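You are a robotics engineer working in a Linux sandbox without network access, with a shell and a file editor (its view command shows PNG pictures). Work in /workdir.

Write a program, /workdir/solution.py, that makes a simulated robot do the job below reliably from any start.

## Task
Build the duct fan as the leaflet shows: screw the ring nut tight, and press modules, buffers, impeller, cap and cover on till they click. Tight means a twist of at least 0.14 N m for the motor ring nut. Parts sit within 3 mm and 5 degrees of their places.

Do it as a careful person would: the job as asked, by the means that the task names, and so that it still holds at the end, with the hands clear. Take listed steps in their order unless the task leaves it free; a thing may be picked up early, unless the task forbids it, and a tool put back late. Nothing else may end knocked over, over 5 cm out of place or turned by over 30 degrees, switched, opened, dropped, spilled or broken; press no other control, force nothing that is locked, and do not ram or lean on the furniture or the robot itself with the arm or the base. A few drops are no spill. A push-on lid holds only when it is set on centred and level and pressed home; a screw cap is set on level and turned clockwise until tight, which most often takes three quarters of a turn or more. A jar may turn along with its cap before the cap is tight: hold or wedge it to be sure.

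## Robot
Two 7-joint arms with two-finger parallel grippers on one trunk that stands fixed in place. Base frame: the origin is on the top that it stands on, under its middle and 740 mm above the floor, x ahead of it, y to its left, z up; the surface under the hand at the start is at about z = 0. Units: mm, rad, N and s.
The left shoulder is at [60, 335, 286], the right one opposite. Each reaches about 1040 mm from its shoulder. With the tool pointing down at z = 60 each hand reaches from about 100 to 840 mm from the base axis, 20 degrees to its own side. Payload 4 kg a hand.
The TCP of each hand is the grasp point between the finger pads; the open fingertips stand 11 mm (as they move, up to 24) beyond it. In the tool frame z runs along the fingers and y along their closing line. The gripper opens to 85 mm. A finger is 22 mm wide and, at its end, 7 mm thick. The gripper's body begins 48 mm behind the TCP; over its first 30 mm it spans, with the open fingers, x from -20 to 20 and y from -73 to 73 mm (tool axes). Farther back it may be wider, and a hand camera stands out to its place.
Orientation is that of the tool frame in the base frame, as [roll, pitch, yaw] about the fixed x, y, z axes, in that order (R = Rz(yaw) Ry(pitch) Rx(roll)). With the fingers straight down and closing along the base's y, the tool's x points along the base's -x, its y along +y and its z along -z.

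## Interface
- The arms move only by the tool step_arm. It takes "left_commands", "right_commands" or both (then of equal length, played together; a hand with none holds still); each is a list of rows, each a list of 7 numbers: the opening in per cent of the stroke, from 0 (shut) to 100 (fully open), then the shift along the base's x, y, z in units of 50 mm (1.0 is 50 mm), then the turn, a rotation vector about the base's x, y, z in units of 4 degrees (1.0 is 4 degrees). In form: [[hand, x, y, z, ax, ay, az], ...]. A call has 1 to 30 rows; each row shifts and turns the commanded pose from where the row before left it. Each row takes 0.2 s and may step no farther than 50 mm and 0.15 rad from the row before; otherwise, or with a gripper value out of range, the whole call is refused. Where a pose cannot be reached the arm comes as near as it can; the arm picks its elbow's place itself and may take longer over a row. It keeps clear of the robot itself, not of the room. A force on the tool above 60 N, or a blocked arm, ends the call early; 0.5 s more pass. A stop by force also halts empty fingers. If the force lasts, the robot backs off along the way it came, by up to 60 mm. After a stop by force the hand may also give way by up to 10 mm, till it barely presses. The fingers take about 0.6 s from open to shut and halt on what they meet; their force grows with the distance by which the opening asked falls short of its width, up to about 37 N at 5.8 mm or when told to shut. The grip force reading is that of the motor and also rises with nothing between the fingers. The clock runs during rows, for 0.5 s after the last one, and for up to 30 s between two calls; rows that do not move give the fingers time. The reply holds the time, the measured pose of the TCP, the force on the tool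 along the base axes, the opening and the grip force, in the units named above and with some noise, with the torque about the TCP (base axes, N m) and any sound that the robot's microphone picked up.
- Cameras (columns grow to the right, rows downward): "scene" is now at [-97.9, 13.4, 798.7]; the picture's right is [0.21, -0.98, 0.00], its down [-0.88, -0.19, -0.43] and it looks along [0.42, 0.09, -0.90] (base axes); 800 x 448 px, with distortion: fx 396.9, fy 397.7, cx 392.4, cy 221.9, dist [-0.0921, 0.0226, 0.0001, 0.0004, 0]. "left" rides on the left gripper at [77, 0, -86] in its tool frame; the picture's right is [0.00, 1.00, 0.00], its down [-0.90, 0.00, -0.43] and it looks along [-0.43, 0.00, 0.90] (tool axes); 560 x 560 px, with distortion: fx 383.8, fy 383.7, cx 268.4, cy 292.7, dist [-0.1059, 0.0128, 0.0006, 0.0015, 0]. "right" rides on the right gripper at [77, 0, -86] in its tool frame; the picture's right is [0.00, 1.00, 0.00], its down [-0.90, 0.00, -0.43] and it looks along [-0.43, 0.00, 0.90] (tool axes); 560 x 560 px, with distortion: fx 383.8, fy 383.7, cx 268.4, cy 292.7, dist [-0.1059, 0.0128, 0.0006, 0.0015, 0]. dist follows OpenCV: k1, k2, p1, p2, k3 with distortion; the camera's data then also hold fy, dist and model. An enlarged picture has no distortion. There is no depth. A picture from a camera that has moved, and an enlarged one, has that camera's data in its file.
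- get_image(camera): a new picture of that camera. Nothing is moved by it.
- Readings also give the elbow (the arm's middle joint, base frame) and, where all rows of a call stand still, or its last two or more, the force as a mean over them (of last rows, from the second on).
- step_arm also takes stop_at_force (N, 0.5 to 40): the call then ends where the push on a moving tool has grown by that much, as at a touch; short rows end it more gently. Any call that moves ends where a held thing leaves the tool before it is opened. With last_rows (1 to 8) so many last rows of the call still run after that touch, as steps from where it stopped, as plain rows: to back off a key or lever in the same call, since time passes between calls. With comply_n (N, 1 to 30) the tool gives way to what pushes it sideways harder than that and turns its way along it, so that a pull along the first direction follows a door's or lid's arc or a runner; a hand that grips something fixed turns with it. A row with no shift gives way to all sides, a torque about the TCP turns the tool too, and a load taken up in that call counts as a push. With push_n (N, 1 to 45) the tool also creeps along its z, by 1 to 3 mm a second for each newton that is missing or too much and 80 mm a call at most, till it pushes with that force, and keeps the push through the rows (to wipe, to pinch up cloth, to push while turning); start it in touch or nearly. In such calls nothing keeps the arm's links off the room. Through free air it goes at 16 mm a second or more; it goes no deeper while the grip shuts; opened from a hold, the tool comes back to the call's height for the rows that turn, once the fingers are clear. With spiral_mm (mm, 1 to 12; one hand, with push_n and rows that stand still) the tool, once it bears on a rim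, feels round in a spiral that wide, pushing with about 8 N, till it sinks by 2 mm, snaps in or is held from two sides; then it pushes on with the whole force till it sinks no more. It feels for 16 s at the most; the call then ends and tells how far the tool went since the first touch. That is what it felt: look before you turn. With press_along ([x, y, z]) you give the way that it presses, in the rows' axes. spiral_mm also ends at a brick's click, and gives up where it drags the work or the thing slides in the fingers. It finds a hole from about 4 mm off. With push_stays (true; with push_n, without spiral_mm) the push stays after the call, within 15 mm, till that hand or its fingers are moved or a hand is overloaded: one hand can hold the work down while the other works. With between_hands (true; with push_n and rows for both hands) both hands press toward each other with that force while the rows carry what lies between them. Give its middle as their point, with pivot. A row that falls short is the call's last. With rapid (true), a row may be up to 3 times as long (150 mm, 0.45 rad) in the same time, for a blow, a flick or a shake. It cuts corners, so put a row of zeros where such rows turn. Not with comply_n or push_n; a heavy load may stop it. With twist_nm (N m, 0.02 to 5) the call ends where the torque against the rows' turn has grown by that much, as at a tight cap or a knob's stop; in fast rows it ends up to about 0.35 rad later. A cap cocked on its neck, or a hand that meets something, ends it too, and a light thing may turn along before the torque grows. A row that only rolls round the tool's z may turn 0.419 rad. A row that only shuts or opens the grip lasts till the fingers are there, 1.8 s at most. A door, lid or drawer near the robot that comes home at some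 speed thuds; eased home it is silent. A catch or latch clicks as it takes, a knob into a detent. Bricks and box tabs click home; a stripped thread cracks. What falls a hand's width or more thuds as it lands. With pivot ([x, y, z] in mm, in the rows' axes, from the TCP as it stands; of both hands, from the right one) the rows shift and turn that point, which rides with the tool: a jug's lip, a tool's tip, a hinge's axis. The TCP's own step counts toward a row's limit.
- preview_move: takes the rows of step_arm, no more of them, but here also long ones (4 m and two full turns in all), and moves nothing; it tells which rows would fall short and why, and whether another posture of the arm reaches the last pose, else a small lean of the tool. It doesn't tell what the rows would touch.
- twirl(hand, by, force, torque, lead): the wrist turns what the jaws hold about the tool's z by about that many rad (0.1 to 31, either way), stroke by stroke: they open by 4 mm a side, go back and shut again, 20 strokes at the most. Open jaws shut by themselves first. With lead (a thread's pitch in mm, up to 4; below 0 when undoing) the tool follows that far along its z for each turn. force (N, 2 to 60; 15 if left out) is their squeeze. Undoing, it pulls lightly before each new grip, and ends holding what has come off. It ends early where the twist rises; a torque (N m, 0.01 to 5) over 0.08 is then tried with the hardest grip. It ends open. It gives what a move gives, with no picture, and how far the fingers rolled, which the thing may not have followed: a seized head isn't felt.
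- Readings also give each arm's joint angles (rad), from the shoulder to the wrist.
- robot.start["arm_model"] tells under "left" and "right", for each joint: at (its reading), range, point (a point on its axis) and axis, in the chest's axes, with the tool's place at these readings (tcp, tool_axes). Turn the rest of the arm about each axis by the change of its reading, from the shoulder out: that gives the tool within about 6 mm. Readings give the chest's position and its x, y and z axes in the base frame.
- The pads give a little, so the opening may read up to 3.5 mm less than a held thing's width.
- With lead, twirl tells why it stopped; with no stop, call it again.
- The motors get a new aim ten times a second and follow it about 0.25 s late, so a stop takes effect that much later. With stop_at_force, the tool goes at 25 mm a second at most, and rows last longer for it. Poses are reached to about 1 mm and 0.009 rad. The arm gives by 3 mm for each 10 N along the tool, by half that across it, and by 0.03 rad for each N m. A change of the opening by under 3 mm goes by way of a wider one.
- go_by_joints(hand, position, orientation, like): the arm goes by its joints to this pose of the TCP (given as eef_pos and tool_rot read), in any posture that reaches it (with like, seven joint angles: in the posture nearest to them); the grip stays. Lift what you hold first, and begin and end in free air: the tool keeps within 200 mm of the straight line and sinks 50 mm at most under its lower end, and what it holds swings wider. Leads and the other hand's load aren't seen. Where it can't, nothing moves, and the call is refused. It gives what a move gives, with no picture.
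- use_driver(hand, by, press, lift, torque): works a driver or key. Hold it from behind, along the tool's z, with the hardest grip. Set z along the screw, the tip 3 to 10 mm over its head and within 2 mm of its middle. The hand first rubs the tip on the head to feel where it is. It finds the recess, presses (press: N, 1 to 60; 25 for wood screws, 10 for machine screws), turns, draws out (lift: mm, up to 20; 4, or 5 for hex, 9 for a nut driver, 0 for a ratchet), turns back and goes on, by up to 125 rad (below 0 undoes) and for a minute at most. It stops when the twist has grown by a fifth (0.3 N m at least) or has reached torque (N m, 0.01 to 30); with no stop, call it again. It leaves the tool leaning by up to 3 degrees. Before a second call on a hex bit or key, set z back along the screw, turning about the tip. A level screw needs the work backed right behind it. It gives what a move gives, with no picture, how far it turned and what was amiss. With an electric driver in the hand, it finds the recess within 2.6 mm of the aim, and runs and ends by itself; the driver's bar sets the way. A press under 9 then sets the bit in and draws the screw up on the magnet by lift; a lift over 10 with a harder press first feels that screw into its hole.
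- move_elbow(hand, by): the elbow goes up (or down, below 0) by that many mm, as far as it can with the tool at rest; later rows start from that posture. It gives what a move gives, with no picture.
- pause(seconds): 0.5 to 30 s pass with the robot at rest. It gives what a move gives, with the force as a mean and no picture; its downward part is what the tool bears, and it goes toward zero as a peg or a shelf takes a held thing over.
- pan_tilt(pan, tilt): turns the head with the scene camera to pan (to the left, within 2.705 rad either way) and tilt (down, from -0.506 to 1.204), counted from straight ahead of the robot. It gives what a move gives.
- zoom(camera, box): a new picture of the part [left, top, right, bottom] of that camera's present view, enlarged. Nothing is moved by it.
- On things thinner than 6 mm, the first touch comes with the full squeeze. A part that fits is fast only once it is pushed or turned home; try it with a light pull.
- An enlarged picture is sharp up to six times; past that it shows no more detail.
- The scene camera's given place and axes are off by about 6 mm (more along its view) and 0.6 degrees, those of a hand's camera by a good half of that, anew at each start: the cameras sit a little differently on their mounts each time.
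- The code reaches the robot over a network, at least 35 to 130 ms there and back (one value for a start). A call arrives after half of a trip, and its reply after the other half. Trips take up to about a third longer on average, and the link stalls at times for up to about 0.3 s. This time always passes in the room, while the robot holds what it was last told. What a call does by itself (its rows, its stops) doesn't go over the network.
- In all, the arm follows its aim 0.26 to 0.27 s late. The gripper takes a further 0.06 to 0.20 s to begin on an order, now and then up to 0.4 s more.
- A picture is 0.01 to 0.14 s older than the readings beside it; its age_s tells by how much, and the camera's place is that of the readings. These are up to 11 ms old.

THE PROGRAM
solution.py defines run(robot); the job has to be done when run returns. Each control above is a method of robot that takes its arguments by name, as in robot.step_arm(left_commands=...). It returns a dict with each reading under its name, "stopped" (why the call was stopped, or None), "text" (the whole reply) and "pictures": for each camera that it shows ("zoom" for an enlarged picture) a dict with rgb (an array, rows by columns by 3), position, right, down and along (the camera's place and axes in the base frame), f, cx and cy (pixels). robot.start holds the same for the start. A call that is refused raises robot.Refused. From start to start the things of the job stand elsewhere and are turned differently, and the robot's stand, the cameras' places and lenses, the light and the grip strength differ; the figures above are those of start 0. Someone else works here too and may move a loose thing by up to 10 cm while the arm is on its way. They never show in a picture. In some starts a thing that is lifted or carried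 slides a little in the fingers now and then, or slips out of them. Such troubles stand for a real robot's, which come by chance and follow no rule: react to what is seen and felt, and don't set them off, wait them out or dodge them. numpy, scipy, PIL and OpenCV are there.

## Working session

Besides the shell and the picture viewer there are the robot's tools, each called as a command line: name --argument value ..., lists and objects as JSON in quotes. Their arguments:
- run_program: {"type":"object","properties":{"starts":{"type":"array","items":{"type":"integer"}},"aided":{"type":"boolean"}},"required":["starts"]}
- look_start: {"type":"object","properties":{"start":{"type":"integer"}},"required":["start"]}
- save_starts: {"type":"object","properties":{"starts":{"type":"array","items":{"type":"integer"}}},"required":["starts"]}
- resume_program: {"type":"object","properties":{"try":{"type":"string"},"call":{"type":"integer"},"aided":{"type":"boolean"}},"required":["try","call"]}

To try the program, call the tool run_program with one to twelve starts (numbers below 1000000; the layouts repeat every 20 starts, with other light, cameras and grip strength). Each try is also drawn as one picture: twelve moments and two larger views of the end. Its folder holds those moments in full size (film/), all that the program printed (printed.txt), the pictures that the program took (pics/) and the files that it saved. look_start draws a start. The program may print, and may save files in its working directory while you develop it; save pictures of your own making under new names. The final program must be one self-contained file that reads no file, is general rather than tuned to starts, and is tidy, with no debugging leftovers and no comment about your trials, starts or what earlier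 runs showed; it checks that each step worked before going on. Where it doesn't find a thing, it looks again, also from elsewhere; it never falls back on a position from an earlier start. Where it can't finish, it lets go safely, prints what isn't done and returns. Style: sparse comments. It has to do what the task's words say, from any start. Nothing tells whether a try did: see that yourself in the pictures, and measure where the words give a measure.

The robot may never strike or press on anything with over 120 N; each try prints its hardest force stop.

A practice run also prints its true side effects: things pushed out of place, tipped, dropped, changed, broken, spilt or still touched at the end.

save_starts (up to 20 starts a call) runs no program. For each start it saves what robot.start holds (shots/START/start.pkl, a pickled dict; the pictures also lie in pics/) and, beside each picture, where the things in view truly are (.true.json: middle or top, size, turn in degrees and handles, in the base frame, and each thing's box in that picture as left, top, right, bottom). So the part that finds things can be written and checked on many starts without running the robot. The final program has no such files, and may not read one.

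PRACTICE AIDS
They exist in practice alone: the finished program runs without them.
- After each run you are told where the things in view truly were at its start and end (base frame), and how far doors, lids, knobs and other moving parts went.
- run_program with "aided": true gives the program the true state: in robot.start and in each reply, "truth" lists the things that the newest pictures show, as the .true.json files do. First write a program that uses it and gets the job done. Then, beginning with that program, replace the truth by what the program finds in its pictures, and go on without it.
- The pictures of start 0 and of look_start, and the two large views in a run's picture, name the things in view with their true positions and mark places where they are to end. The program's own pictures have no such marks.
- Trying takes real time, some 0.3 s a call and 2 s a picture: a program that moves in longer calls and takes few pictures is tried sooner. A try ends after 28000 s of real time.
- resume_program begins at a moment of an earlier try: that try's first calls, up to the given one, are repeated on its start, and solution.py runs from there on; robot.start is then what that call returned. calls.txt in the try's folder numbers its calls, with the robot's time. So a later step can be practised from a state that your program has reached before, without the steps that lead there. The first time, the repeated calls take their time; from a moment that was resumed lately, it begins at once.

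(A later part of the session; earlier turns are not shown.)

```bash
cd /workdir; ls; wc -l src/*.py; cat dev/build.sh; cat dev/tail.py
```

```text
dev
pics
runs
shots
solution.py
src
src_020
src_024
src_028
src_034b
src_038
src_042
src_043
start0
  248 src/a_geom.py
  134 src/b_models.py
  347 src/c_vision.py
  314 src/d_arm.py
  306 src/e_world.py
  198 src/f_plan.py
  294 src/g_job.py
 1841 total
#!/bin/bash
cd /workdir
if [ "$1" = final ]; then cat src/[a-z]_*.py | grep -v '# DEV$' > solution.py; else cat src/[a-z]_*.py dev/tail.py > solution.py; fi
python3 -m pyflakes solution.py 2>/dev/null | head; python3 -c "import ast;ast.parse(open('solution.py').read())"


# ======================================================================== DEV TAIL
import resource as _res, time as _time, traceback as _tb, pickle as _pickle, os as _os
np.set_printoptions(precision=2, suppress=True, linewidth=200)
_LOG = open('log.txt', 'w')
_S = dict(n=0, link=None, pic=0, truth={}, t0=_time.process_time(), job=None)
_NAMES = {'motor': 'fan motor', 'ring nut': 'motor ring nut', 'impeller': 'fan impeller', 'cover': 'fan grille cover'}
KEEP = True
LIMIT = 4000
DROP = 0.0
SPREAD = 100


def _log(*a):
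    t = _S['link'].state['time_s'] if _S['link'] else 0
    print(f"[{_S['n']:4d} t={t:6.1f} cpu={_time.process_time() - _S['t0']:5.0f}]", *a, file=_LOG, flush=True)


_fit0 = fit


def fit(shape, pose, views, *a, **k):
    r = _fit0(shape, pose, views, *a, **k)
    r.dbg = [getattr(v, 'dbg', ([], [])) for v in views]
    return r


def _draw(v):
    im = v.rgb.copy()
    for p, w in zip(*getattr(v, 'dbg', ([], []))[:2]):
        cv2.circle(im, (int(p[0] * 16), int(p[1] * 16)), 24, (255 - int(255 * w), int(255 * w), 0), -1, cv2.LINE_AA, 4)
    return im


def _save(tag, views, extra=None):
    _S['pic'] += 1
    name = f"d{_S['pic']:03d}_{tag.replace(' ', '_')}"
    cv2.imwrite(name + '.jpg', np.hstack([_draw(v) for v in views])[..., ::-1], [cv2.IMWRITE_JPEG_QUALITY, 80])
    if KEEP:
        _S.setdefault('kept', {})[name] = dict(extra=extra, truth=_S['truth'].get('all'), views=[
            dict(rgb=cv2.imencode('.jpg', v.rgb, [cv2.IMWRITE_JPEG_QUALITY, 95])[1], pose=v.pose, f=v.f, centre=v.centre,
                 screens=[([tuple(s.__dict__.values()) for s in sh.solids], p) for sh, p in v.screens]) for v in views])
    return name


def _truth(kind, pose):
    name = _NAMES.get(kind.name, kind.name)
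    mid = carry(pose, kind.shape.middle)[0]
    c = [t for t in _S['truth'].get('all') or [] if t['name'].startswith(name) and 'centre' in t]
    if not c:
        return f'mid {mid} lean {lean(pose) / DEG:.0f} (no truth)'
    t = min(c, key=lambda t: length(np.array(t['centre']) - mid))
    return f"mid {mid} lean {lean(pose) / DEG:.1f} err {mid - t['centre']} true tilt {t.get('tilt')}"


_call0 = Link.call


def _call(self, name, **a):
    _S['link'] = self
    _S['n'] += 1
    short = {k: v for k, v in a.items() if not k.endswith('commands') and k not in ('like', 'orientation')}
    side = a.get('hand') or next((k[:-9] for k in a if k.endswith('commands')), None)
    if name in ('step_arm', 'preview_move'):
        rows = np.array(a[side + '_commands'])
        short['rows'] = f"{len(rows)} open {rows[-1, 0] * .85:.0f} d {rows[:, 1:4].sum(0) * 50} r {rows[:, 4:].sum(0) * 4}"
    if 'position' in short:
        short['position'] = str(np.round(short['position']))
    try:
        r = _call0(self, name, **a)
    except Trouble as e:
        _log('   REFUSED', name, short, e)
        raise
    if r.get('truth'):
        _S['truth']['all'] = r['truth']
    notes = [l for l in r['text'].splitlines() if not l.startswith(('left_', 'right_', 'time_s', 'chest', 'head', 'stopped in', 'hardest press', 'stops so far', 'stopped:')) and 'joints allow' not in l]
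    if self.state['time_s'] > LIMIT:
        raise KeyError('out of time')
    if name == 'preview_move':
        _log('    preview', side, r['text'][:260].replace('\n', ' '))
    elif side:
        _log('   ', name, side, short, '-> pos', np.array(r[side + '_eef_pos']), 'F', np.array(r[side + '_force']), 'Tz', r[side + '_ft_torque'][2],
             'open', r[side + '_opening'], 'q3/7', r[side + '_joint angles'][2], r[side + '_joint angles'][6], 'STOP ' + str(r['stopped']).replace('stopped in row', '').replace('the force on the tool changed by as much as was asked', 'touch').split('; the commanded')[0] if r['stopped'] else '', ' | '.join(notes)[:300])
    else:
        _log('   ', name, short)
    return r


Link.call = _call


def _wrap(cls, name, after=None, before=None):
    f = getattr(cls, name)

    def g(self, *a, **k):
        _log(name.upper(), before(self, *a) if before else '')
        self.dbg = None
        try:
            r = f(self, *a, **k)
        except Trouble as e:
            _log(name, 'TROUBLE', e)
            if after and getattr(self, 'dbg', None):
                try:
                    after(self, None, *a)
                except Exception:
                    pass
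            raise
        if after:
            after(self, r, *a)
        return r
    setattr(cls, name, g)


def _fit(self, tag, extra=None):
    found, views = self.dbg
    for v, d in zip(views, found.dbg):
        v.dbg = d
    return f"sup {found.support:.2f} clo {found.closure:.2f} ev {found.evidence:.0f} {_save(tag, views, (found.pose, extra))}"


_wrap(World, 'find_housing', lambda s, r: _log('housing', place(s.housing)))
_wrap(World, 'calibrate', lambda s, r, arm: _log('calibrated', arm.side, place(arm.housing), rotation_of(arm.housing) / DEG, place(arm.camera.offset)[2], place(arm.camera.correction), rotation_of(arm.camera.correction) / DEG))
_wrap(World, 'overview')
_collect0 = World.collect


def _collect(self, survey, *a, **k):
    before = list(self.loose)
    _collect0(self, survey, *a, **k)
    _log('COLLECT', len(survey.views), 'on housing' if survey.lift else '', a[2:], [k.name for k in ORDER if self.missing(k)])
    [_log('  loose', p.kind.name, _truth(p.kind, p.pose)) for p in self.loose if p not in before]


World.collect = _collect
_wrap(World, 'inspect', lambda s, r, part, arm: _log('= inspected', r, arm.side, part.kind.name, _fit(s, 'inspect ' + part.kind.name), _truth(part.kind, part.pose)), lambda s, p, arm: p.kind.name)
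_wrap(World, 'measure_housing', lambda s, r, arm, *a: _log('= housing', r, arm.side, _fit(s, 'housing'), place(s.dbg[0].pose), rotation_of(s.dbg[0].pose) / DEG, [t['centre'] for t in _S['truth'].get('all') or [] if t['name'] == 'fan housing']))
_wrap(Job, 'screw', lambda s, r, *a: _log('= screwed, missing', s.dbg5))
_wrap(Job, 'take', lambda s, r, part, g: _log('= taken', _fit(s, 'take ' + part.kind.name)), lambda s, part, g: f'{part.kind.name} {g.arm.side} cost {g.cost:.1f} width {g.width} opening {g.opening} tool lean {lean(g.pose @ DOWN) / DEG:.0f} held lean {lean(g.held @ DOWN) / DEG:.0f} {place(g.held)}')
_wrap(Job, 'measure_load', lambda s, r, arm: _log('= load', arm.load.kind.name, _fit(s, 'load ' + arm.load.kind.name, arm.pose), 'in tool', place(arm.load.pose), f'{lean(arm.load.pose @ DOWN) / DEG:.1f}', f'alt {s.dbg4[0].support:.2f}/{s.dbg4[1].support:.2f}', place(inv(arm.pose) @ s.dbg4[1].pose) - place(inv(arm.pose) @ s.dbg4[0].pose), f'{lean(inv(s.dbg4[0].pose) @ s.dbg4[1].pose) / DEG:.1f}', _truth(arm.load.kind, arm.pose @ arm.load.pose)))
_wrap(Job, 'check_fit', lambda s, r, arm, kind, target: _log('= check', kind.name, 'seen', r, 'latched', s.link.latched, _fit(s, 'check ' + kind.name), s.dbg3[0], f'{s.dbg3[1] / DEG:.1f}', _truth(kind, s.dbg[0].pose)))
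for _n in 'put_aside', 'aim', 'insert', 'press':
    _wrap(Job, _n)
_wrap(Job, 'fit_one', None, lambda s, kind: '=' * 30 + f' {kind.name} MB {_res.getrusage(0).ru_maxrss // 1024}')
_wrap(Arm, 'park', None, lambda s: s.side) if 0 else 0
_aim0 = Job.aim


def _aim(self, arm):
    rng = _S.setdefault('rng', np.random.default_rng(int(abs(self.link.robot.start['left_eef_pos'][0]) * 10)))
    if rng.random() < DROP and _S.get('dropped') is not arm.load.kind:
        _S['dropped'] = arm.load.kind
        t, poses, cost = seatings(arm, arm.load.kind, arm.load.pose)
        a = rng.uniform(0, 7)
        off = np.r_[np.array([np.cos(a), np.sin(a)]) * rng.uniform(58, SPREAD), 135 - place(t)[0, 2]]
        poses = frame(off - np.r_[place(t[cost.argmin()])[:2], 0]) @ poses
        arm.first_way(poses, np.where(length(place(t) - place(t[cost.argmin()])) < 1, cost, np.inf))
        _log('PRINT dropping', arm.load.kind.name, off)
        self.world.lose(arm)
        arm.open(85)
        arm.rest(5)
        raise Trouble('dropped on purpose')
    return _aim0(self, arm)


Job.aim = _aim
_best0 = best_grasp


def best_grasp(*a, **k):
    t = _time.process_time()
    r = _best0(*a, **k)
    _log(f'best_grasp {_time.process_time() - t:.1f} s')
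    return r


_print0 = print


def print(*a, **k):
    if 'file' not in k:
        _log('PRINT', *a)
    if 'file' in k or str(a[0]).startswith(('The fan', 'Not', 'Stopped')):
        _print0(*a, **k)


_run0 = run


def run(robot):
    try:
        _run0(robot)
    except Exception:
        _log(_tb.format_exc())
        _print0(_tb.format_exc()[-200:])
    finally:
        if KEEP:
            _pickle.dump(_S.get('kept'), open('kept.pkl', 'wb'))
    _print0(f"calls {_S['n']} pics {_S['pic']} cpu {_time.process_time() - _S['t0']:.0f} MB {_res.getrusage(0).ru_maxrss // 1024}")
```

```bash
cd /workdir; cat src/g_job.py
```

```text
# ---------------------------------------------------------------- the job

AS_SEEN = np.array([3, 3, 0.1, 0.002, 0.002, 0.05])
IN_FINGERS = np.array([3, 1, 0.05, 0.0005, 0.0005, 0.002])
SLID = np.array([10, 1, 10, 0.0005, 0.5, 0.005])
TWIST = 0.28  # N m, twice what counts as tight


class Job:
    def __init__(self, robot):
        self.link = Link(robot)
        self.world = World(self.link)

    def reach_for(self, part, failed):
        """Brings a hand over the part, and gives the grasp that it is ready for, if there is one."""
        for _ in range(6):
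            grasp = best_grasp(self.world, part, failed, SQUARE) or best_grasp(self.world, part, failed, SKEWED)
            if grasp is None:
                return None
            if part.kind is COVER:
                self.world.remeasure(grasp.arm)
            self.world.call_on(grasp.arm, part.middle)
            grasp.arm.open(grasp.opening)
            try:
                grasp.arm.travel(self.world.withdrawn(grasp.pose, lift_for(grasp.pose, fingers(grasp.opening).corners)))
                if grasp.arm.can_reach(grasp.pose):
                    return grasp
            except Blocked:
                pass
            failed.append(grasp)

    def take(self, part, grasp):
        world, arm, shape = self.world, grasp.arm, part.kind.shape
        tips = fingers(grasp.opening).corners
        close_by = lift_for(grasp.pose, tips, carry(part.pose, shape.corners)[:, 2].max() + 6)
        if not arm.feel(world.withdrawn(grasp.pose, close_by), 5):
            raise Trouble('something is in the way')
        view = arm.zoom_on(shape, part.pose, 8)
        view.screens += world.scenery([part])
        found = fit(shape, part.pose, [view], np.geomspace(3, 0.8, 8), AS_SEEN)
        if found.support < 0.45:
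            again = search(shape, part.pose[None], [view], 5, 1, AS_SEEN * [1, 1, 20, 10, 10, 1], 0.6)[0]
            found = again if again.support > found.support + 0.1 else found
        self.dbg = found, [view]  # DEV
        if found.support < 0.25:
            raise Trouble(f'the {part.kind.name} is no longer where it was')
        goal = found.pose @ inv(part.pose) @ grasp.pose
        part.pose = found.pose
        arm.glide(world.withdrawn(goal, close_by))
        arm.feel(goal, 4)
        if length(arm.way_to(goal)[:3]) > 2.5:
            raise Trouble('the fingers met something on their way down')
        arm.open(0)
        held = frame(place(inv(arm.pose) @ goal) * [1, 0, 1]) @ grasp.held
        if not grasp.width - 3 < arm.read('opening') < grasp.width + 4:
            arm.open(grasp.opening)
            raise Trouble(f'the fingers did not close on the {part.kind.name}')
        world.loose.remove(part)
        arm.load = Part(part.kind, held, grasp.width)

    def drag(self, arm, part):
        """Draws a part into the open with the fingertips."""
        shift, poses, cost = best_drag(self.world, part, arm)
        goal = poses[arm.first_way(raised(poses, lift_for(poses, hand(2).corners)), cost)]
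        arm.open(2)
        if not arm.feel(raised(goal, 5), 4) or arm.feel(raised(goal, -12), 2.5, 1.5):
            raise Trouble(f'the {part.kind.name} is not felt where it was')
        arm.play([np.r_[shift, 0, 0, 0] / 20] * 20, push_n=3)
        part.pose = frame(shift) @ part.pose

    def lift(self, arm):
        """Takes the load up unless the housing would come along; tells whether it did."""
        on_housing = lowest(arm.pose @ arm.load.pose, arm.load.kind.shape.corners) > 50
        if on_housing and arm.load.kind is not MOTOR and not arm.feel(raised(arm.aim, 10), 3.2, 2):
            return False
        arm.rise()
        return True

    def measure_load(self, arm):
        """Measures how the part sits in the fingers, where it may have slid."""
        load, shape = arm.load, arm.load.kind.shape
        view = arm.zoom_on(shape, arm.pose @ load.pose, 10)
        tool, expected = arm.pose, arm.pose @ load.pose
        found = fit(shape, expected, [view], np.geomspace(3, 0.8, 9), IN_FINGERS, tool)
        pads = tool @ frame((tip(arm.opening) - 6) * Z)
        tilts = np.arange(-6, 7) * 6 * DEG if found.support < 0.4 else 0
        starts = products(pads, frame(np.outer([0, -4, 4, 8], Z)), about(Y, tilts), inv(pads) @ expected)
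        slid = search(shape, starts, [view], 10, 4, SLID, 0.6, tool)[0]
        self.dbg4 = found, slid  # DEV
        moved = inv(found.pose) @ slid.pose
        difference = max(length(place(moved)) / 2, length(rotation_of(moved)) / (2.5 * DEG)) * min(1, shape.radius / 20)
        if (found.support < 0.4 or difference > 1) and slid.support > found.support + 0.04:
            found = slid
        self.dbg = found, [view]  # DEV
        if found.support < 0.3:
            raise Trouble(f'the {load.kind.name} is not seen in the fingers')
        load.pose = inv(tool) @ found.pose

    def release(self, arm):
        """Lets go, and gives the part as it then lies."""
        part = Part(arm.load.kind, arm.pose @ arm.load.pose)
        arm.load = None
        self.world.loose.append(part)
        arm.open(arm.opening + PLAY)
        return part

    def put_aside(self, arm):
        arm.rise()
        poses, cost = resting_places(arm)
        goal = poses[arm.first_way(raised(poses, lift_for(poses, arm.outline())), cost)]
        arm.feel(raised(goal, 8), 4)
        arm.feel(raised(goal, -8), 2.5, 1.5)
        self.release(arm)
        arm.rise()

    def aim(self, arm):
        """Brings the load to just above its seat, and gives its pose there in the housing."""
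        kind = arm.load.kind
        targets, poses, cost = seatings(arm, kind, arm.load.pose)
        seat_height = place(targets)[0, 2]
        target = targets[arm.first_way(raised(poses, max(kind.entry + 15, 128) - seat_height), cost)]

        def above(height):
            return raised(arm.housing @ target @ inv(arm.load.pose), kind.entry + height - seat_height)

        arm.feel(above(16), 4)
        self.measure_load(arm)
        if kind is not COVER:
            self.world.measure_housing(arm, [(kind.shape, arm.pose @ arm.load.pose)])
        if not aligned(kind, arm.load.pose, kind.grip.width) or np.isinf(seatings(arm, kind, arm.load.pose)[2]).all():
            raise Trouble(f'the {kind.name} has slid in the fingers')
        if not arm.feel(above(4), 4, 2):
            raise Trouble('something is in the way over the seat')
        return target

    def nearest_seat(self, arm):
        """The pose in the housing that the load is stuck on its way to."""
        kind, pose = arm.load.kind, inv(arm.housing) @ arm.pose @ arm.load.pose
        for target in products(self.world.free_seats(kind), spins(kind.folds if kind.keyed else 24)):
            if length(place(pose)[:2] - place(target)[:2]) < 5 and length(rotation_of(pose @ inv(target))) < 12 * DEG:
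                return target
        raise Trouble(f'the {self.release(arm).kind.name} sticks')

    def insert(self, arm, target):
        kind, link, held = arm.load.kind, self.link, arm.load.pose
        link.latched = False

        def missing():
            return place(arm.pose @ held)[2] - place(arm.housing @ target)[2]

        def is_in():
            return link.latched or missing() < (8.5 if kind is NUT else 3)

        arm.feel(raised(arm.aim, -missing() - 3), 4, 1.5)
        if kind is NUT and not is_in():
            arm.rest(6, push_n=6)
        if not is_in():
            arm.rest(6, push_n=10, spiral_mm=3)
        if not is_in():
            if not self.lift(arm):
                self.release(arm)
            raise Trouble(f'the {kind.name} does not go in')
        if kind is NUT:
            self.screw(arm, missing)
        elif not link.latched:
            arm.rest(8, push_n=10 if kind.clicks else 5)
        felt_home = abs(missing()) < 2.5
        part = self.release(arm)
        seen_home = self.check_fit(arm, kind, target)
        for _ in range(2):
            if kind.clicks and seen_home and not link.latched:
                self.press(arm, kind, target)
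                seen_home = self.check_fit(arm, kind, target)
        if not (kind is NUT or (link.latched if kind.clicks else felt_home and seen_home)):
            raise Trouble(f'the {kind.name} is not home')
        self.world.loose.remove(part)
        self.world.fitted.append(Part(kind, target))

    def press(self, arm, kind, target):
        """Presses a part home with the fingertips."""
        top = carry(arm.housing @ target, kind.shape.corners[:, 2].max() * Z)[0]
        heading = frame(top + tip(10) * Z, Z * angle_about(Z, Y, arm.aim[:3, 1])) @ DOWN
        arm.open(10)
        arm.glide(raised(heading, 14))
        arm.feel(raised(heading, -4), 4, 2)
        for force in 15, 25, 40:
            if not self.link.latched:
                arm.rest(8, push_n=force)

    def screw(self, arm, missing):
        """Turns the nut down till it twice resists with the full twist. One that jams or does not take is undone."""
        total, height = 0, missing()
        for _ in range(4):
            rolled, resisted = arm.twirl(25, torque=TWIST)
            total += rolled
            if resisted and rolled < 1 or total > 40:
                break
            arm.feel(raised(arm.aim, -missing()), 3, 1.5)
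        self.dbg5 = missing(), height, total  # DEV
        if not (resisted and (total > 13 or height - total / 4 < 3)):
            arm.twirl(-min(total + 3, 31))
            if arm.read('opening') > arm.load.width + 4 or not self.lift(arm):
                self.release(arm)
            raise Trouble('the ring nut does not get tight')

    def check_fit(self, arm, kind, target):
        """Rises from the part, and tells whether it is seen at its seat."""
        world = self.world
        arm.rise(max(carry(target, kind.shape.corners)[:, 2].max() + 20, CLUTTER + 15))
        if kind is not COVER:
            world.measure_housing(arm, [(kind.shape, arm.housing @ target)])
        seat = arm.housing @ target
        view = arm.zoom_on(kind.shape, seat, 8)
        view.screens += world.assembly(arm.housing)
        yaws = spins(1) if kind.keyed or not kind.folds else spins(6, 2 * np.pi / kind.folds)
        found = search(kind.shape, seat @ yaws, [view], 4, 2, np.array([0.3, 0.3, 4, 0.02, 0.02, 0.3]), 0.6)[0]
        self.dbg = found, [view]  # DEV
        self.dbg3 = place(inv(seat) @ found.pose), lean(inv(seat) @ found.pose)  # DEV
        return found.support > 0.3 and length(place(found.pose) - place(seat)) < 6 and lean(found.pose) < 4 * DEG

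    def recover(self):
        """Leaves both hands empty and in free air."""
        for arm in self.world.arms:
            if arm.load:
                self.put_aside(arm)
            if arm.asked == 0:
                arm.open(arm.opening + PLAY)
            arm.rise()

    def choose(self, kind, failed):
        """Reaches for a part of the kind or, where there is no room for that, for a neighbour that is in the way."""
        world, wanted = self.world, self.world.locate(kind)

        def apart(part):
            return length(part.middle - wanted.middle) - part.kind.shape.radius if part is not wanted else -np.inf

        for part in sorted(world.loose, key=apart)[:3]:
            if part is wanted or apart(part) < 45 and world.confirm(part):
                grasp = self.reach_for(part, failed)
                if grasp:
                    return part, grasp
        world.with_nearer_arm(wanted.middle, lambda arm: self.drag(arm, wanted))
        raise Trouble(f'there was no room to take hold of the {kind.name}')

    def fit_one(self, kind):
        failed = []
        for _ in range(14):
            try:
                self.recover()
                part, grasp = self.choose(kind, failed)
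                arm = grasp.arm
                failed.append(grasp)
                self.take(part, grasp)
                failed.pop()
                if not self.lift(arm):
                    return self.insert(arm, self.nearest_seat(arm))
                self.measure_load(arm)
                if part.kind is kind and aligned(kind, arm.load.pose, grasp.width):
                    return self.insert(arm, self.aim(arm))
            except Missing:
                raise
            except (Trouble, ValueError) as trouble:
                print(f'Trying again: {trouble}.')
        raise Trouble(f'the {kind.name} could not be fitted')

    def build(self):
        self.world.prepare()
        for kind in ORDER:
            while self.world.free_seats(kind):
                self.fit_one(kind)

    def withdraw(self):
        """Sets down what is held and takes the hands away."""
        for _ in range(3 * (self.world.bench is not None)):
            try:
                self.recover()
                for arm in self.world.arms:
                    arm.park()
                return
            except Trouble as trouble:
                print(f'While withdrawing: {trouble}.')


def run(robot):
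    job = Job(robot)
    try:
        job.build()
    except (Trouble, ValueError) as trouble:
        print(f'Stopped: {trouble}.')
    job.withdraw()
    undone = [kind.name for kind in ORDER if job.world.free_seats(kind)]
    print('Not fitted: ' + ', '.join(undone) if undone else 'The fan is built.')
```

```bash
cd /workdir; cat src/e_world.py src/f_plan.py
```

```text
# ---------------------------------------------------------------- the workplace

@dataclass(eq=False)
class Part:
    """Its pose is in the base frame while it lies loose, the tool's while it is held, the housing's once fitted."""
    kind: Kind
    pose: np.ndarray
    width: float = 0

    @property
    def middle(self):
        return carry(self.pose, self.kind.shape.middle)[0]


class World:
    """What is known of where things are, and the ways of finding out."""

    def __init__(self, link):
        self.link = link
        self.bench = self.housing = None
        self.loose, self.fitted = [], []
        self.last_seen = None
        self.head = Camera(link, 'scene')
        self.arms = [Arm(link, side, self) for side in ('left', 'right')]

    def other(self, arm):
        return self.arms[arm is self.arms[0]]

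    def home(self, arm):
        """A resting pose out of the cameras' and the other arm's way, with the upper arm upright."""
        shoulder = arm.chain.shoulder * [1, 1, 0]
        aside = np.sign(shoulder[1]) * 420 + place(self.bench)[1]
        way = unit(np.array([330, aside, 0]) - shoulder)
        return frame(shoulder + 320 * way + 390 * Z, Z * (np.arctan2(way[1], way[0]) + np.pi)) @ DOWN

    @property
    def pan(self):
        return about(Z, self.link.state['head pan, tilt'][0])

    @property
    def leaflet(self):
        return LEAFLET, self.bench @ LEAFLET_STAND

    def tall(self, arm):
        """What the links of the arm could meet, with the other arm parked."""
        other = self.other(arm)
        tool = place(self.home(other))
        columns = Shape(Solid(50, 0, 760, at=other.chain.shoulder[:2]), Solid(50, 0, 340, at=arm.chain.shoulder[:2]),
                        Solid(100, tool[2] - 30, 760, at=tool[:2]))
        return [(columns, np.eye(4)), (POLE, self.pan), (WALLS, self.bench), self.leaflet]

    def withdrawn(self, poses, height):
        """The poses raised by a height: at a slant near an arm's column, which the fingers must keep clear of."""
        offsets = [(place(poses) - arm.chain.shoulder) * [1, 1, 0] for arm in self.arms]
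        away = sum(unit(offset) * (length(offset) < 120)[..., None] for offset in offsets)
        return frame((Z + 0.7 * away) * np.asarray(height)[..., None]) @ poses

    def assembly(self, housing):
        return [(HOUSING, housing)] + [(part.kind.shape, housing @ part.pose) for part in self.fitted]

    def scenery(self, without=()):
        """What stands on the table."""
        loose = [(part.kind.shape, part.pose) for part in self.loose if part not in without]
        return [(POLE_FOOT, self.pan), (CRADLE, self.bench), *self.assembly(self.housing), *loose]

    def obstacles(self, arm, without=()):
        return self.tall(arm) + [(BENCH, self.bench)] + self.scenery(without)

    def free_seats(self, kind):
        taken = [place(part.pose) for part in self.fitted if part.kind is kind]
        return [seat for seat in kind.seats if all(length(place(seat) - spot) > 5 for spot in taken)]

    def missing(self, kind):
        return len(self.free_seats(kind)) - sum(part.kind is kind for part in self.loose)

    def lose(self, arm):
        """Takes the load to have fallen straight down."""
        kind, pose = arm.load.kind, arm.pose @ arm.load.pose
        self.last_seen, arm.load = carry(pose, kind.shape.middle)[0], None
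        over_housing = abs(carry(inv(self.housing), self.last_seen)[0, :2]).max() < 86
        under = np.r_[self.last_seen[:2], kind.entry if over_housing else floor_at(self.bench, self.last_seen[None])]
        self.loose.append(Part(kind, resting(kind.shape, pose, under)))

    def turn_head(self, pan):
        self.link.call('pan_tilt', pan=pan, tilt=1.15)
        self.head.pose = camera_pose(self.link.call('get_image', camera='scene')['pictures']['scene'])

    def call_on(self, arm, spot):
        """Takes the other arm, and the head's bracket if it is near the spot, out of the way."""
        self.other(arm).park()
        bearing = np.arctan2(spot[1], spot[0])
        pan = bearing - np.sign(bearing if abs(bearing) > 0.3 else -arm.chain.shoulder[1]) * np.pi / 2
        if length(spot[:2]) < 190 and abs(pan - self.link.state['head pan, tilt'][0]) > 0.3:
            arm.park()
            self.link.call('pan_tilt', pan=pan, tilt=1.15)

    def find_housing(self):
        for pan in 0.0, 0.4, -0.4:
            self.turn_head(pan)
            rough = find_housing(self.head.zoom(ball(330 * X, 450)))
            view = self.head.zoom(ball(place(rough) + PLATE_TOP * Z, 135))
            found = search(HOUSING, rough @ about(Z, np.array([-1.5, 0, 1.5]) * DEG), [view], 12, 2, LEVEL, 1)[0]
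            if found.support > 0.35:
                self.bench = self.housing = level_with(view, found.pose)
                return
        raise Trouble('the housing is not found')

    def calibrate(self, arm):
        """Measures the hand camera's mount, and the housing as this arm has it."""
        plate = place(self.housing) + PLATE_TOP * Z
        self.call_on(arm, plate)
        views, sightings = [], []
        for distance, slant in 3 * [(420, (0, 0.3)), (210, (0, 0.6)), (330, (0.4, 0.7))]:
            arm.approach(plate, distance / 3.8, views[-4:], distance, 1.2, slant)
            views.append(arm.zoom(ball(plate, 110)))
            found = sight_housing(views[-1], self.housing)
            if found.support > 0.45:
                sightings.append((views[-1], found.pose))
            if len(sightings) == 6:
                break
        if len(sightings) < 4:
            raise Trouble('the housing is not seen clearly')
        arm.camera.correction, seen = calibrate(sightings, self.housing)
        arm.camera.offset = frame(-place(seen) * Z)
        arm.housing = arm.camera.offset @ seen

    def prepare(self):
        self.find_housing()
        for arm in self.arms:
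            self.calibrate(arm)
        centre = np.mean([place(arm.housing) for arm in self.arms], axis=0)
        self.head.offset = frame(centre - place(self.bench))
        self.bench = self.housing = frame(centre, rotation_of(self.arms[0].housing @ self.arms[1].housing) / 2)
        for survey in self.close_looks(self.overview(), ORDER, 10):
            self.collect(survey, PLAINEST_FIRST)

    def survey_table(self, views):
        for view in views:
            view.screens = self.scenery() + [self.leaflet] + self.arms[0].body() + self.arms[1].body()
        return Survey(views, self.bench)

    def survey_housing(self, kind):
        top = place(self.housing) + PLATE_TOP * Z
        view = self.with_nearer_arm(top, lambda arm: arm.approach(top, 100, slant=(0, 0.3)).zoom(ball(top, 125)))
        view.screens += [(part.kind.shape, self.housing @ part.pose) for part in self.fitted
                         if COLOURS[part.kind.colour][:2] == COLOURS[kind.colour][:2]]
        return Survey([view], self.bench, on_housing=True)

    def collect(self, survey, kinds, doubted=(), lenient=False):
        """Adds the missing parts of the kinds that the survey shows."""
        for kind in kinds:
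            for _ in range(self.missing(kind)):
                pose = survey.find(kind, doubted, lenient)
                if pose is None:
                    break
                self.loose.append(Part(kind, pose))
                survey.strike_out(kind.shape, pose)

    def overview(self, doubted=()):
        """Finds the loose parts anew from the head. Those that it does not see are taken to be where they were."""
        for arm in self.arms:
            arm.park()
        self.turn_head(0.0)
        far, aside = place(self.bench)[:2] + [450, 0]
        tiles = [np.array([(x, aside + left + y, 0) for x in span for y in (-230, 230)])
                 for span in ((-40, 310), (270, far)) for left in (-440, 0, 440)]
        earlier, self.loose = self.loose, []
        survey = self.survey_table([self.head.zoom(tile) for tile in tiles])
        self.collect(survey, PLAINEST_FIRST, doubted)
        for part in earlier:
            if self.missing(part.kind) and all(length(part.middle - other.middle) > 25 for other in self.loose):
                self.loose.insert(0, part)
        return survey

    def close_looks(self, overview, kinds, count):
        """While a part of the kinds is missing, yields the hands' surveys of the places likeliest to hide it."""
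        grid = overview.grid
        likely = np.exp(-(length(grid - place(self.bench)) / 420) ** 2) * (grid[..., 0] > 20)
        if self.last_seen is not None:
            likely += 2 * np.exp(-(length((grid - self.last_seen)[..., :2]) / 150) ** 2)
            if self.missing(kinds[0]) and length((self.last_seen - place(self.housing))[:2]) < 250:
                yield self.survey_housing(kinds[0])
        solid = [self.leaflet, *self.scenery(), self.arms[0].body()[0], self.arms[1].body()[0]]
        likely *= np.where(overview.source < 0, 1, 0.05) * (clearance(solid, grid, 5.0) > 4)
        likely *= length((grid - place(self.bench))[..., :2]) > 86
        for _ in range(count):
            if not any(map(self.missing, kinds)):
                return
            spot = grid.reshape(-1, 3)[np.argmax(cv2.GaussianBlur(likely, (0, 0), 15) * (likely > 0))]
            likely *= np.where(length(grid - spot) < 40, 0.2, 1)
            try:
                view = self.with_nearer_arm(spot, lambda arm: arm.approach(spot, 45, (), 330).zoom(ball(spot, 200)))
            except Blocked:
                continue
            survey = self.survey_table([view])
            yield survey
            likely *= np.where(survey.source < 0, 1, 0.02)

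    def candidates(self, kind):
        """Yields what seems to be a loose part of the kind; the search goes on from where it was if that is not so."""
        def known():
            return [part for part in reversed(self.loose) if part.kind is kind]

        doubted = []
        if not self.missing(kind):
            part = known()[0]
            yield part
            self.last_seen = part.middle
        for lenient, count in (False, 10), (True, 18):
            overview = self.overview(doubted)
            for survey in chain([overview], self.close_looks(overview, [kind], count)):
                for _ in range(3):
                    self.collect(survey, [kind], doubted, lenient)
                    if self.missing(kind):
                        break
                    doubted.append(known()[0])
                    yield doubted[-1]
            yield from known()

    def locate(self, kind):
        """A loose part of the kind, measured from close by."""
        for part in self.candidates(kind):
            if self.confirm(part):
                return part
        raise Missing(f'the {kind.name} is not found')

    def with_nearer_arm(self, spot, action):
        def awkwardness(arm):
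            far = length((spot - arm.chain.shoulder)[:2])
            return abs(far - 380) + 3 * max(150 - far, 0)

        first, second = sorted(self.arms, key=awkwardness)
        try:
            self.call_on(first, spot)
            return action(first)
        except Blocked:
            self.call_on(second, spot)
            return action(second)

    def confirm(self, part):
        """Tells whether a close look shows the part, and forgets it if not."""
        if self.with_nearer_arm(part.middle, lambda arm: self.inspect(part, arm)):
            return True
        self.loose.remove(part)
        return False

    def inspect(self, part, arm):
        """Measures the part's pose from close by; tells whether it is there."""
        kind, views, radius = part.kind, [], min(part.kind.shape.radius + 24, 125)
        pose, reach = part.pose, np.clip(0.9 * kind.shape.radius, 26, 40)
        for slant in (0, 0.6), (0, 0.6), (0.6, 1.0), (0.6, 1.0):
            middle = carry(pose, kind.shape.middle)[0]
            views.append(arm.approach(middle, radius, views, slant=slant).zoom(ball(middle, radius)))
            views[-1].screens += self.scenery([part])
            if len(views) % 2:
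                continue
            under = np.r_[middle[:2], lowest(pose, kind.shape.corners)]
            found = recognise(kind, under, views, reach, 0.6)[0]
            if found.closure < 0.48:
                found = max(found, search(kind.shape, pose[None], views, reach, 1)[0], key=lambda f: f.evidence)
            self.dbg = found, views  # DEV
            if found.closure < 0.22:
                return False
            pose = found.pose
            if found.closure > 0.48 and (lean(pose) < 25 * DEG or kind.reversible):
                break
        if found.closure > 0.39:
            part.pose = self.settled(kind, pose)
        return found.closure > 0.39

    def settled(self, kind, pose):
        """The pose, right way up if it may be, and exactly flat and on the floor if it is nearly so."""
        shape = kind.shape
        if kind.reversible and lean(pose) > np.pi / 2:
            pose = pose @ turned_over(shape)
        if not kind.folds and lean(pose) > 3 * DEG:
            pose = pose @ about(Z, angle_about(pose[:3, 2], pose[:3, 1], np.cross(Z, pose[:3, 2])))
        faces = np.vstack([pose[:3, :3].T, -pose[:3, :3].T])
        up = faces[np.argmax(faces[:, 2])]
        middle, corners = carry(pose, shape.middle), carry(pose, shape.corners)
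        foot = corners[corners[:, 2].argmin()]
        floor = floor_at(self.bench, middle if angle_between(up, Z) < 3 * DEG else foot[None])[0]
        if abs(foot[2] - floor) > 5:
            return pose
        if angle_between(up, Z) < 3 * DEG:
            pose = inv(pointing((0, 0, 0), up)) @ pose
        return resting(shape, pose, np.r_[middle[0, :2], floor])

    def measure_housing(self, arm, screens=()):
        """Refits the housing in a picture from where the hand is; tells whether that worked."""
        view = arm.zoom_on(HOUSING, arm.housing, 3)
        view.screens += [*self.assembly(arm.housing)[1:], *screens]
        found = search(HOUSING, arm.housing[None], [view], 3, 1, np.array([2, 2, 0.3, 0.001, 0.001, 0.01]), 0.4)[0]
        self.dbg = found, [view]  # DEV
        if found.support > 0.36 and found.evidence > 10:
            arm.housing = found.pose
            self.housing = frame(place(found.pose) * [1, 1, 0], rotation_of(found.pose) * Z)
            return True
        return False

    def remeasure(self, arm):
        self.call_on(arm, place(self.housing))
        arm.approach(place(self.housing) + PLATE_TOP * Z, 50, (), 190, slant=(0.2, 0.4))
        self.measure_housing(arm)


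# ---------------------------------------------------------------- choosing how to hold and where to put

PLAY = 8  # the fingers open by this much more than a part's width to leave it
STEEPEST = 68 * DEG
SQUARE = np.eye(4)[None]
SKEWED = frame(turn=np.array([12 * X, -12 * X, 22 * X, -22 * X, 12 * Z, -12 * Z]) * DEG)


@dataclass
class Grasp:
    arm: Arm
    pose: np.ndarray
    held: np.ndarray
    width: float
    opening: float
    cost: float


@lru_cache(None)
def holds(kind):
    """For each grip: its width, and the tool poses in the part's frame that hold it well, with their costs."""
    result = []
    tilts = np.r_[0, np.outer([8, 16, 24, 32, 45, 60, 75, 90, 105, 120, 135, 150, 165], [-1, 1]).ravel(), 180]
    for grip in kind.grip, *kind.spare_grips:
        end = tip(grip.width)
        slides = np.array([(aside, 0, deeper) for deeper in (0, -2, -4, -6, 2) for aside in (0, -3, 3, -6, 6)])
        poses = products(grip.turns[0], frame(grip.centre), about(Y, tilts * DEG), DOWN,
                         frame(slides + (grip.depth - end) * Z))
        pads = np.array([[(x, side * (grip.width / 2 - 0.7), end - z)
                          for x in range(-10, 11, 2) for z in range(1, 26, 2)] for side in (-1, 1)])
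        touch = np.min([(kind.shape.distance(carry(poses, pad)) < 0.2).sum(1) for pad in pads], axis=0)
        cost = 2 * np.maximum(1 - touch / touch[0], 0) + np.tile(0.08 * length(slides), len(tilts))
        good = (touch > 0.4 * touch[0]) & (gap(hand(grip.width + PLAY), poses, [(kind.shape, np.eye(4))]) > 1.5)
        cost += 0.5 * (grip is not kind.grip)
        turns = grip.turns @ inv(grip.turns[0])
        result.append((grip.width, products(turns, poses[good]), np.tile(cost[good], len(turns))))
    return result


def rests(kind, tools, width, margin=1.4):
    """How a part may be set down by tools that hold it: upright, on either side, upside down; with their costs."""
    closing = unit(tools[:, :3, 1] * [1, 1, 0])
    turns = frame(turn=np.array([0, 0.5, -0.5, 1])[:, None, None] * np.pi * closing)
    lying = resting(kind.shape, turns, np.zeros(3))
    leans = lean(lying @ tools @ DOWN)
    possible = (leans < STEEPEST) & (lowest(lying @ tools, hand(width).corners) > margin)
    side = 8 if kind.may_lie else np.inf
    return lying, np.where(possible, np.array([0, side, side, 30])[:, None] + 2.5 * leans ** 4, np.inf)


def aligned(kind, held, width):
    """Whether the hand holds the part from straight above, as fitting it needs."""
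    return (width == kind.grip.width) & (lean(held @ DOWN) < 5 * DEG)


def crowding(room, least):
    return np.where(room > least, 0.25 * np.maximum(least + 9 - room, 0), np.inf)


def lift_for(poses, points, height=CLUTTER + 15):
    return np.maximum(height - lowest(poses, points), 30)


def seatings(arm, kind, held):
    """The part's possible poses in the housing, the tool poses for them, and their costs."""
    targets = products(arm.world.free_seats(kind), spins(kind.folds if kind.keyed else 24))
    poses = arm.housing @ targets @ inv(held)
    angles, cost = arm.assess(raised(poses, 75), poses)
    cost += 0.2 * arm.effort(angles)
    inward = (place(arm.housing) - place(poses)) * [1, 1, 0]
    cost -= dot(poses[:, :3, 0], inward) / 100
    things = arm.world.assembly(arm.housing) + arm.world.tall(arm)
    room = np.minimum(*(gap(hand(kind.grip.width + more), poses, things) for more in (0, PLAY)))
    return targets, poses, cost + crowding(room, -0.3) / 2


def best_grasp(world, part, avoid, skews):
    """The grasp that leads to fitting the part soonest, if any. `avoid` holds those that failed.

    The fingers come down with one of the `skews`, and square the part up as they close.
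    """
    kind, best = part.kind, None
    ways_up, fixtures = [part.pose], [(BENCH, world.bench), (CRADLE, world.bench), (HOUSING, world.housing)]
    if kind.reversible and lean(part.pose) > 70 * DEG:
        ways_up.append(part.pose @ turned_over(kind.shape))
    for skew, way_up, (width, tools, quality) in product(skews, ways_up, holds(kind)):
        pads = frame((tip(width) - 5) * Z)
        poses = way_up @ tools @ pads @ skew @ inv(pads)
        easy = (lean(poses @ DOWN) < STEEPEST) & (abs(poses[:, 2, 1]) < 0.5)
        for opening in width, width + PLAY:
            easy &= lowest(poses, hand(opening).corners) > 1.2
            easy[easy] = clearance(fixtures, carry(poses[easy], fingers(opening).corners), 2.0).min(1) > 1.2
        if not easy.any():
            continue
        poses, held, base = poses[easy], inv(tools[easy]), quality[easy]
        base += 1.5 * lean(poses @ DOWN) ** 2 + 4 * abs(poses[:, 2, 1])
        relay = 6 + rests(kind, tools[easy], width)[1].min(0)
        for arm in world.arms:
            angles, cost = arm.assess(world.withdrawn(poses, lift_for(poses, hand(width).corners)), poses)
            for failed in avoid:
                if failed.arm is arm and length(place(failed.pose) - part.middle) < kind.shape.radius + 40:
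                    cost += 3 * np.exp(-(length(rotation_of(poses @ inv(failed.pose))) / 0.5) ** 2)
            cost += base + 0.3 * arm.effort(angles)
            reach = length((part.middle - arm.chain.shoulder)[:2])
            cost += abs(reach - 420) / 300 + max(reach - 700, 0) / 25
            direct = aligned(kind, held, width)
            fitting = seatings(arm, kind, held[np.where(direct, quality[easy], np.inf).argmin()])[2].min()
            cost += np.where(direct, np.minimum(relay, fitting / 3), relay)
            order = np.argsort(cost)
            for batch in np.array_split(order, 1 + len(order) // 60):
                if not cost[batch[0]] < (best.cost if best else np.inf):
                    break
                path = [world.withdrawn(poses[batch], up) for up in (0, 20, 55, 105)]
                around, close = world.tall(arm) + world.scenery([part]), [(kind.shape, part.pose), (BENCH, world.bench)]
                for opening, penalty in (min(max(width + 16, 22), 85), 0), (width + PLAY, 1):
                    room = np.min([gap(hand(opening), step, around) for step in path], axis=0)
                    clear = np.min([gap(hand(opening), step, close) for step in path[:2]], axis=0) > 1
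                    total = np.where(clear, cost[batch] + crowding(room, 1.5) + penalty, np.inf)
                    index = batch[total.argmin()]
                    if total.min() < (best.cost if best else np.inf):
                        best = Grasp(arm, poses[index], held[index], width, opening, total.min())
    return best


def best_drag(world, part, arm):
    """A shift that takes the part into the open, poses for the shut fingertips on top of it, and their costs."""
    shape, things = part.kind.shape, world.tall(arm) + world.scenery([part])
    shifts, shares = outline(45.0, 24)[0], np.array([0, 0.15, 0.3, 0.5, 0.75, 1])
    ways = [frame(shifts * share + 3 * Z) @ part.pose for share in shares]
    room = np.array([gap(shape, way, things) for way in ways])
    free = (room.min(0) > np.minimum(room[0], 2) - 1) & (gap(shape, ways[-1], [(BENCH, world.bench)]) > 0)
    shift = shifts[np.argmax(np.where(free, room[-1] + 0.3 * room[2], -np.inf))]
    top = np.r_[part.middle[:2], carry(part.pose, shape.corners)[:, 2].max()]
    around = np.vstack([0 * X, outline(1.0, 8)[0]])
    poses = products(frame(top + 6 * around), frame(turn=10 * DEG * around), spins(12), DOWN, frame(-tip(2) * Z))
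    angles, cost = arm.assess(raised(poses, 90), poses, frame(shift) @ poses)
    cost += 0.3 * arm.effort(angles) + np.repeat(np.add.outer(length(around), length(around)).ravel(), 12)
    room = np.min([gap(hand(2), frame(way) @ poses, things) for way in (45 * Z, 0 * Z, shift / 2, shift)], axis=0)
    return shift, poses, np.where(free.any(), cost + crowding(room, 1.5), np.inf)


def halfway_up(poses, held, width):
    """How a part that is set down from the poses is taken up again: leaning halfway towards its top."""
    tool, top = poses[0, :3, :3], (poses[0] @ held)[:3, 2]
    pads = frame((tip(width) - 6) * Z)
    turn = about(Y, angle_about(tool[:, 1], tool[:, 2], 0.05 * tool[:, 2] - Z - top))
    poses = poses @ pads @ turn @ inv(pads)
    return poses if poses[0, 2, 0] > -0.1 else poses @ about(Z, np.pi)


def fitter_for(arm):
    """The arm that is to fit the load: the one that holds it, unless the other is much better at its seat."""
    kind, other = arm.load.kind, arm.world.other(arm)
    held = inv(frame(kind.grip.centre) @ DOWN @ frame((kind.grip.depth - tip(kind.grip.width)) * Z))
    own, others = (seatings(each, kind, held)[2].min() for each in (arm, other))
    return other if own > others + 12 else arm


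def free_spots(arm, fitter, size):
    """The best spots on a flat floor for a thing of that radius that the fitter is to take, and their costs."""
    world = arm.world
    x, y = np.meshgrid(np.arange(100, 600, 30), place(world.bench)[1] + np.arange(-540, 541, 30))
    spots = np.c_[x.ravel(), y.ravel(), 0 * x.ravel()].astype(float)
    off_board = outside(BOARD.size, *(carry(inv(world.bench), spots)[:, :2] - BOARD.at).T)
    spots = spots[(off_board > size + 6) | (off_board < -min(size, 50) - 6)]
    spots[:, 2] = floor_at(world.bench, spots)
    room = clearance(world.tall(arm) + world.scenery(), spots + 8 * Z, size + 70) - size
    reach = {each: length((spots - each.chain.shoulder)[:, :2]) for each in world.arms}
    away = length((spots - place(arm.pose))[:, :2])
    cost = np.where(room > 8 - 0.3 * size, (70 - room) / 12 + 6 * (room < 8), np.inf)
    cost += sum(((reach[each] - 430) / 210) ** 2 for each in (arm, fitter))
    cost += away / 500 + 2 * (away < 40) + 3 * (np.min([length(spots), *reach.values()], axis=0) < 230)
    best = np.argsort(cost)[:100]
    return spots[best], cost[best]


def resting_places(arm):
    """Tool poses that set the load down where it is easy to take again, and their costs."""
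    kind, held, fitter = arm.load.kind, arm.load.pose, fitter_for(arm)

    def strain(user, tools):
        angles, cost = user.assess(raised(tools, lift_for(tools, arm.outline())), tools)
        room = gap(hand(arm.opening + PLAY), tools, arm.world.tall(user) + arm.world.scenery())
        return cost + 0.15 * user.effort(angles) + crowding(room, 8) / 2

    lying, posture_cost = (a[:, 0] for a in rests(kind, inv(held)[None], arm.opening, -1.5))
    for posture in np.argsort(np.minimum(posture_cost, 100 + lean(lying @ inv(held) @ DOWN))):
        flat = posture in (0, 3)
        spots, cost = free_spots(arm, fitter, length(kind.shape.corners[:, :2]).max() if flat else kind.shape.radius)
        poses = products(frame(spots), spins(12), lying[posture] @ inv(held))
        follow_up = strain(fitter, halfway_up(poses, held, arm.opening))
        cost = np.repeat(cost, 12) + strain(arm, poses) + np.minimum(follow_up, 10)
        cost += crowding(gap(kind.shape, poses @ held, arm.world.tall(arm) + arm.world.scenery()), 6)
        if np.isfinite(cost).any():
            break
    return poses, cost
```

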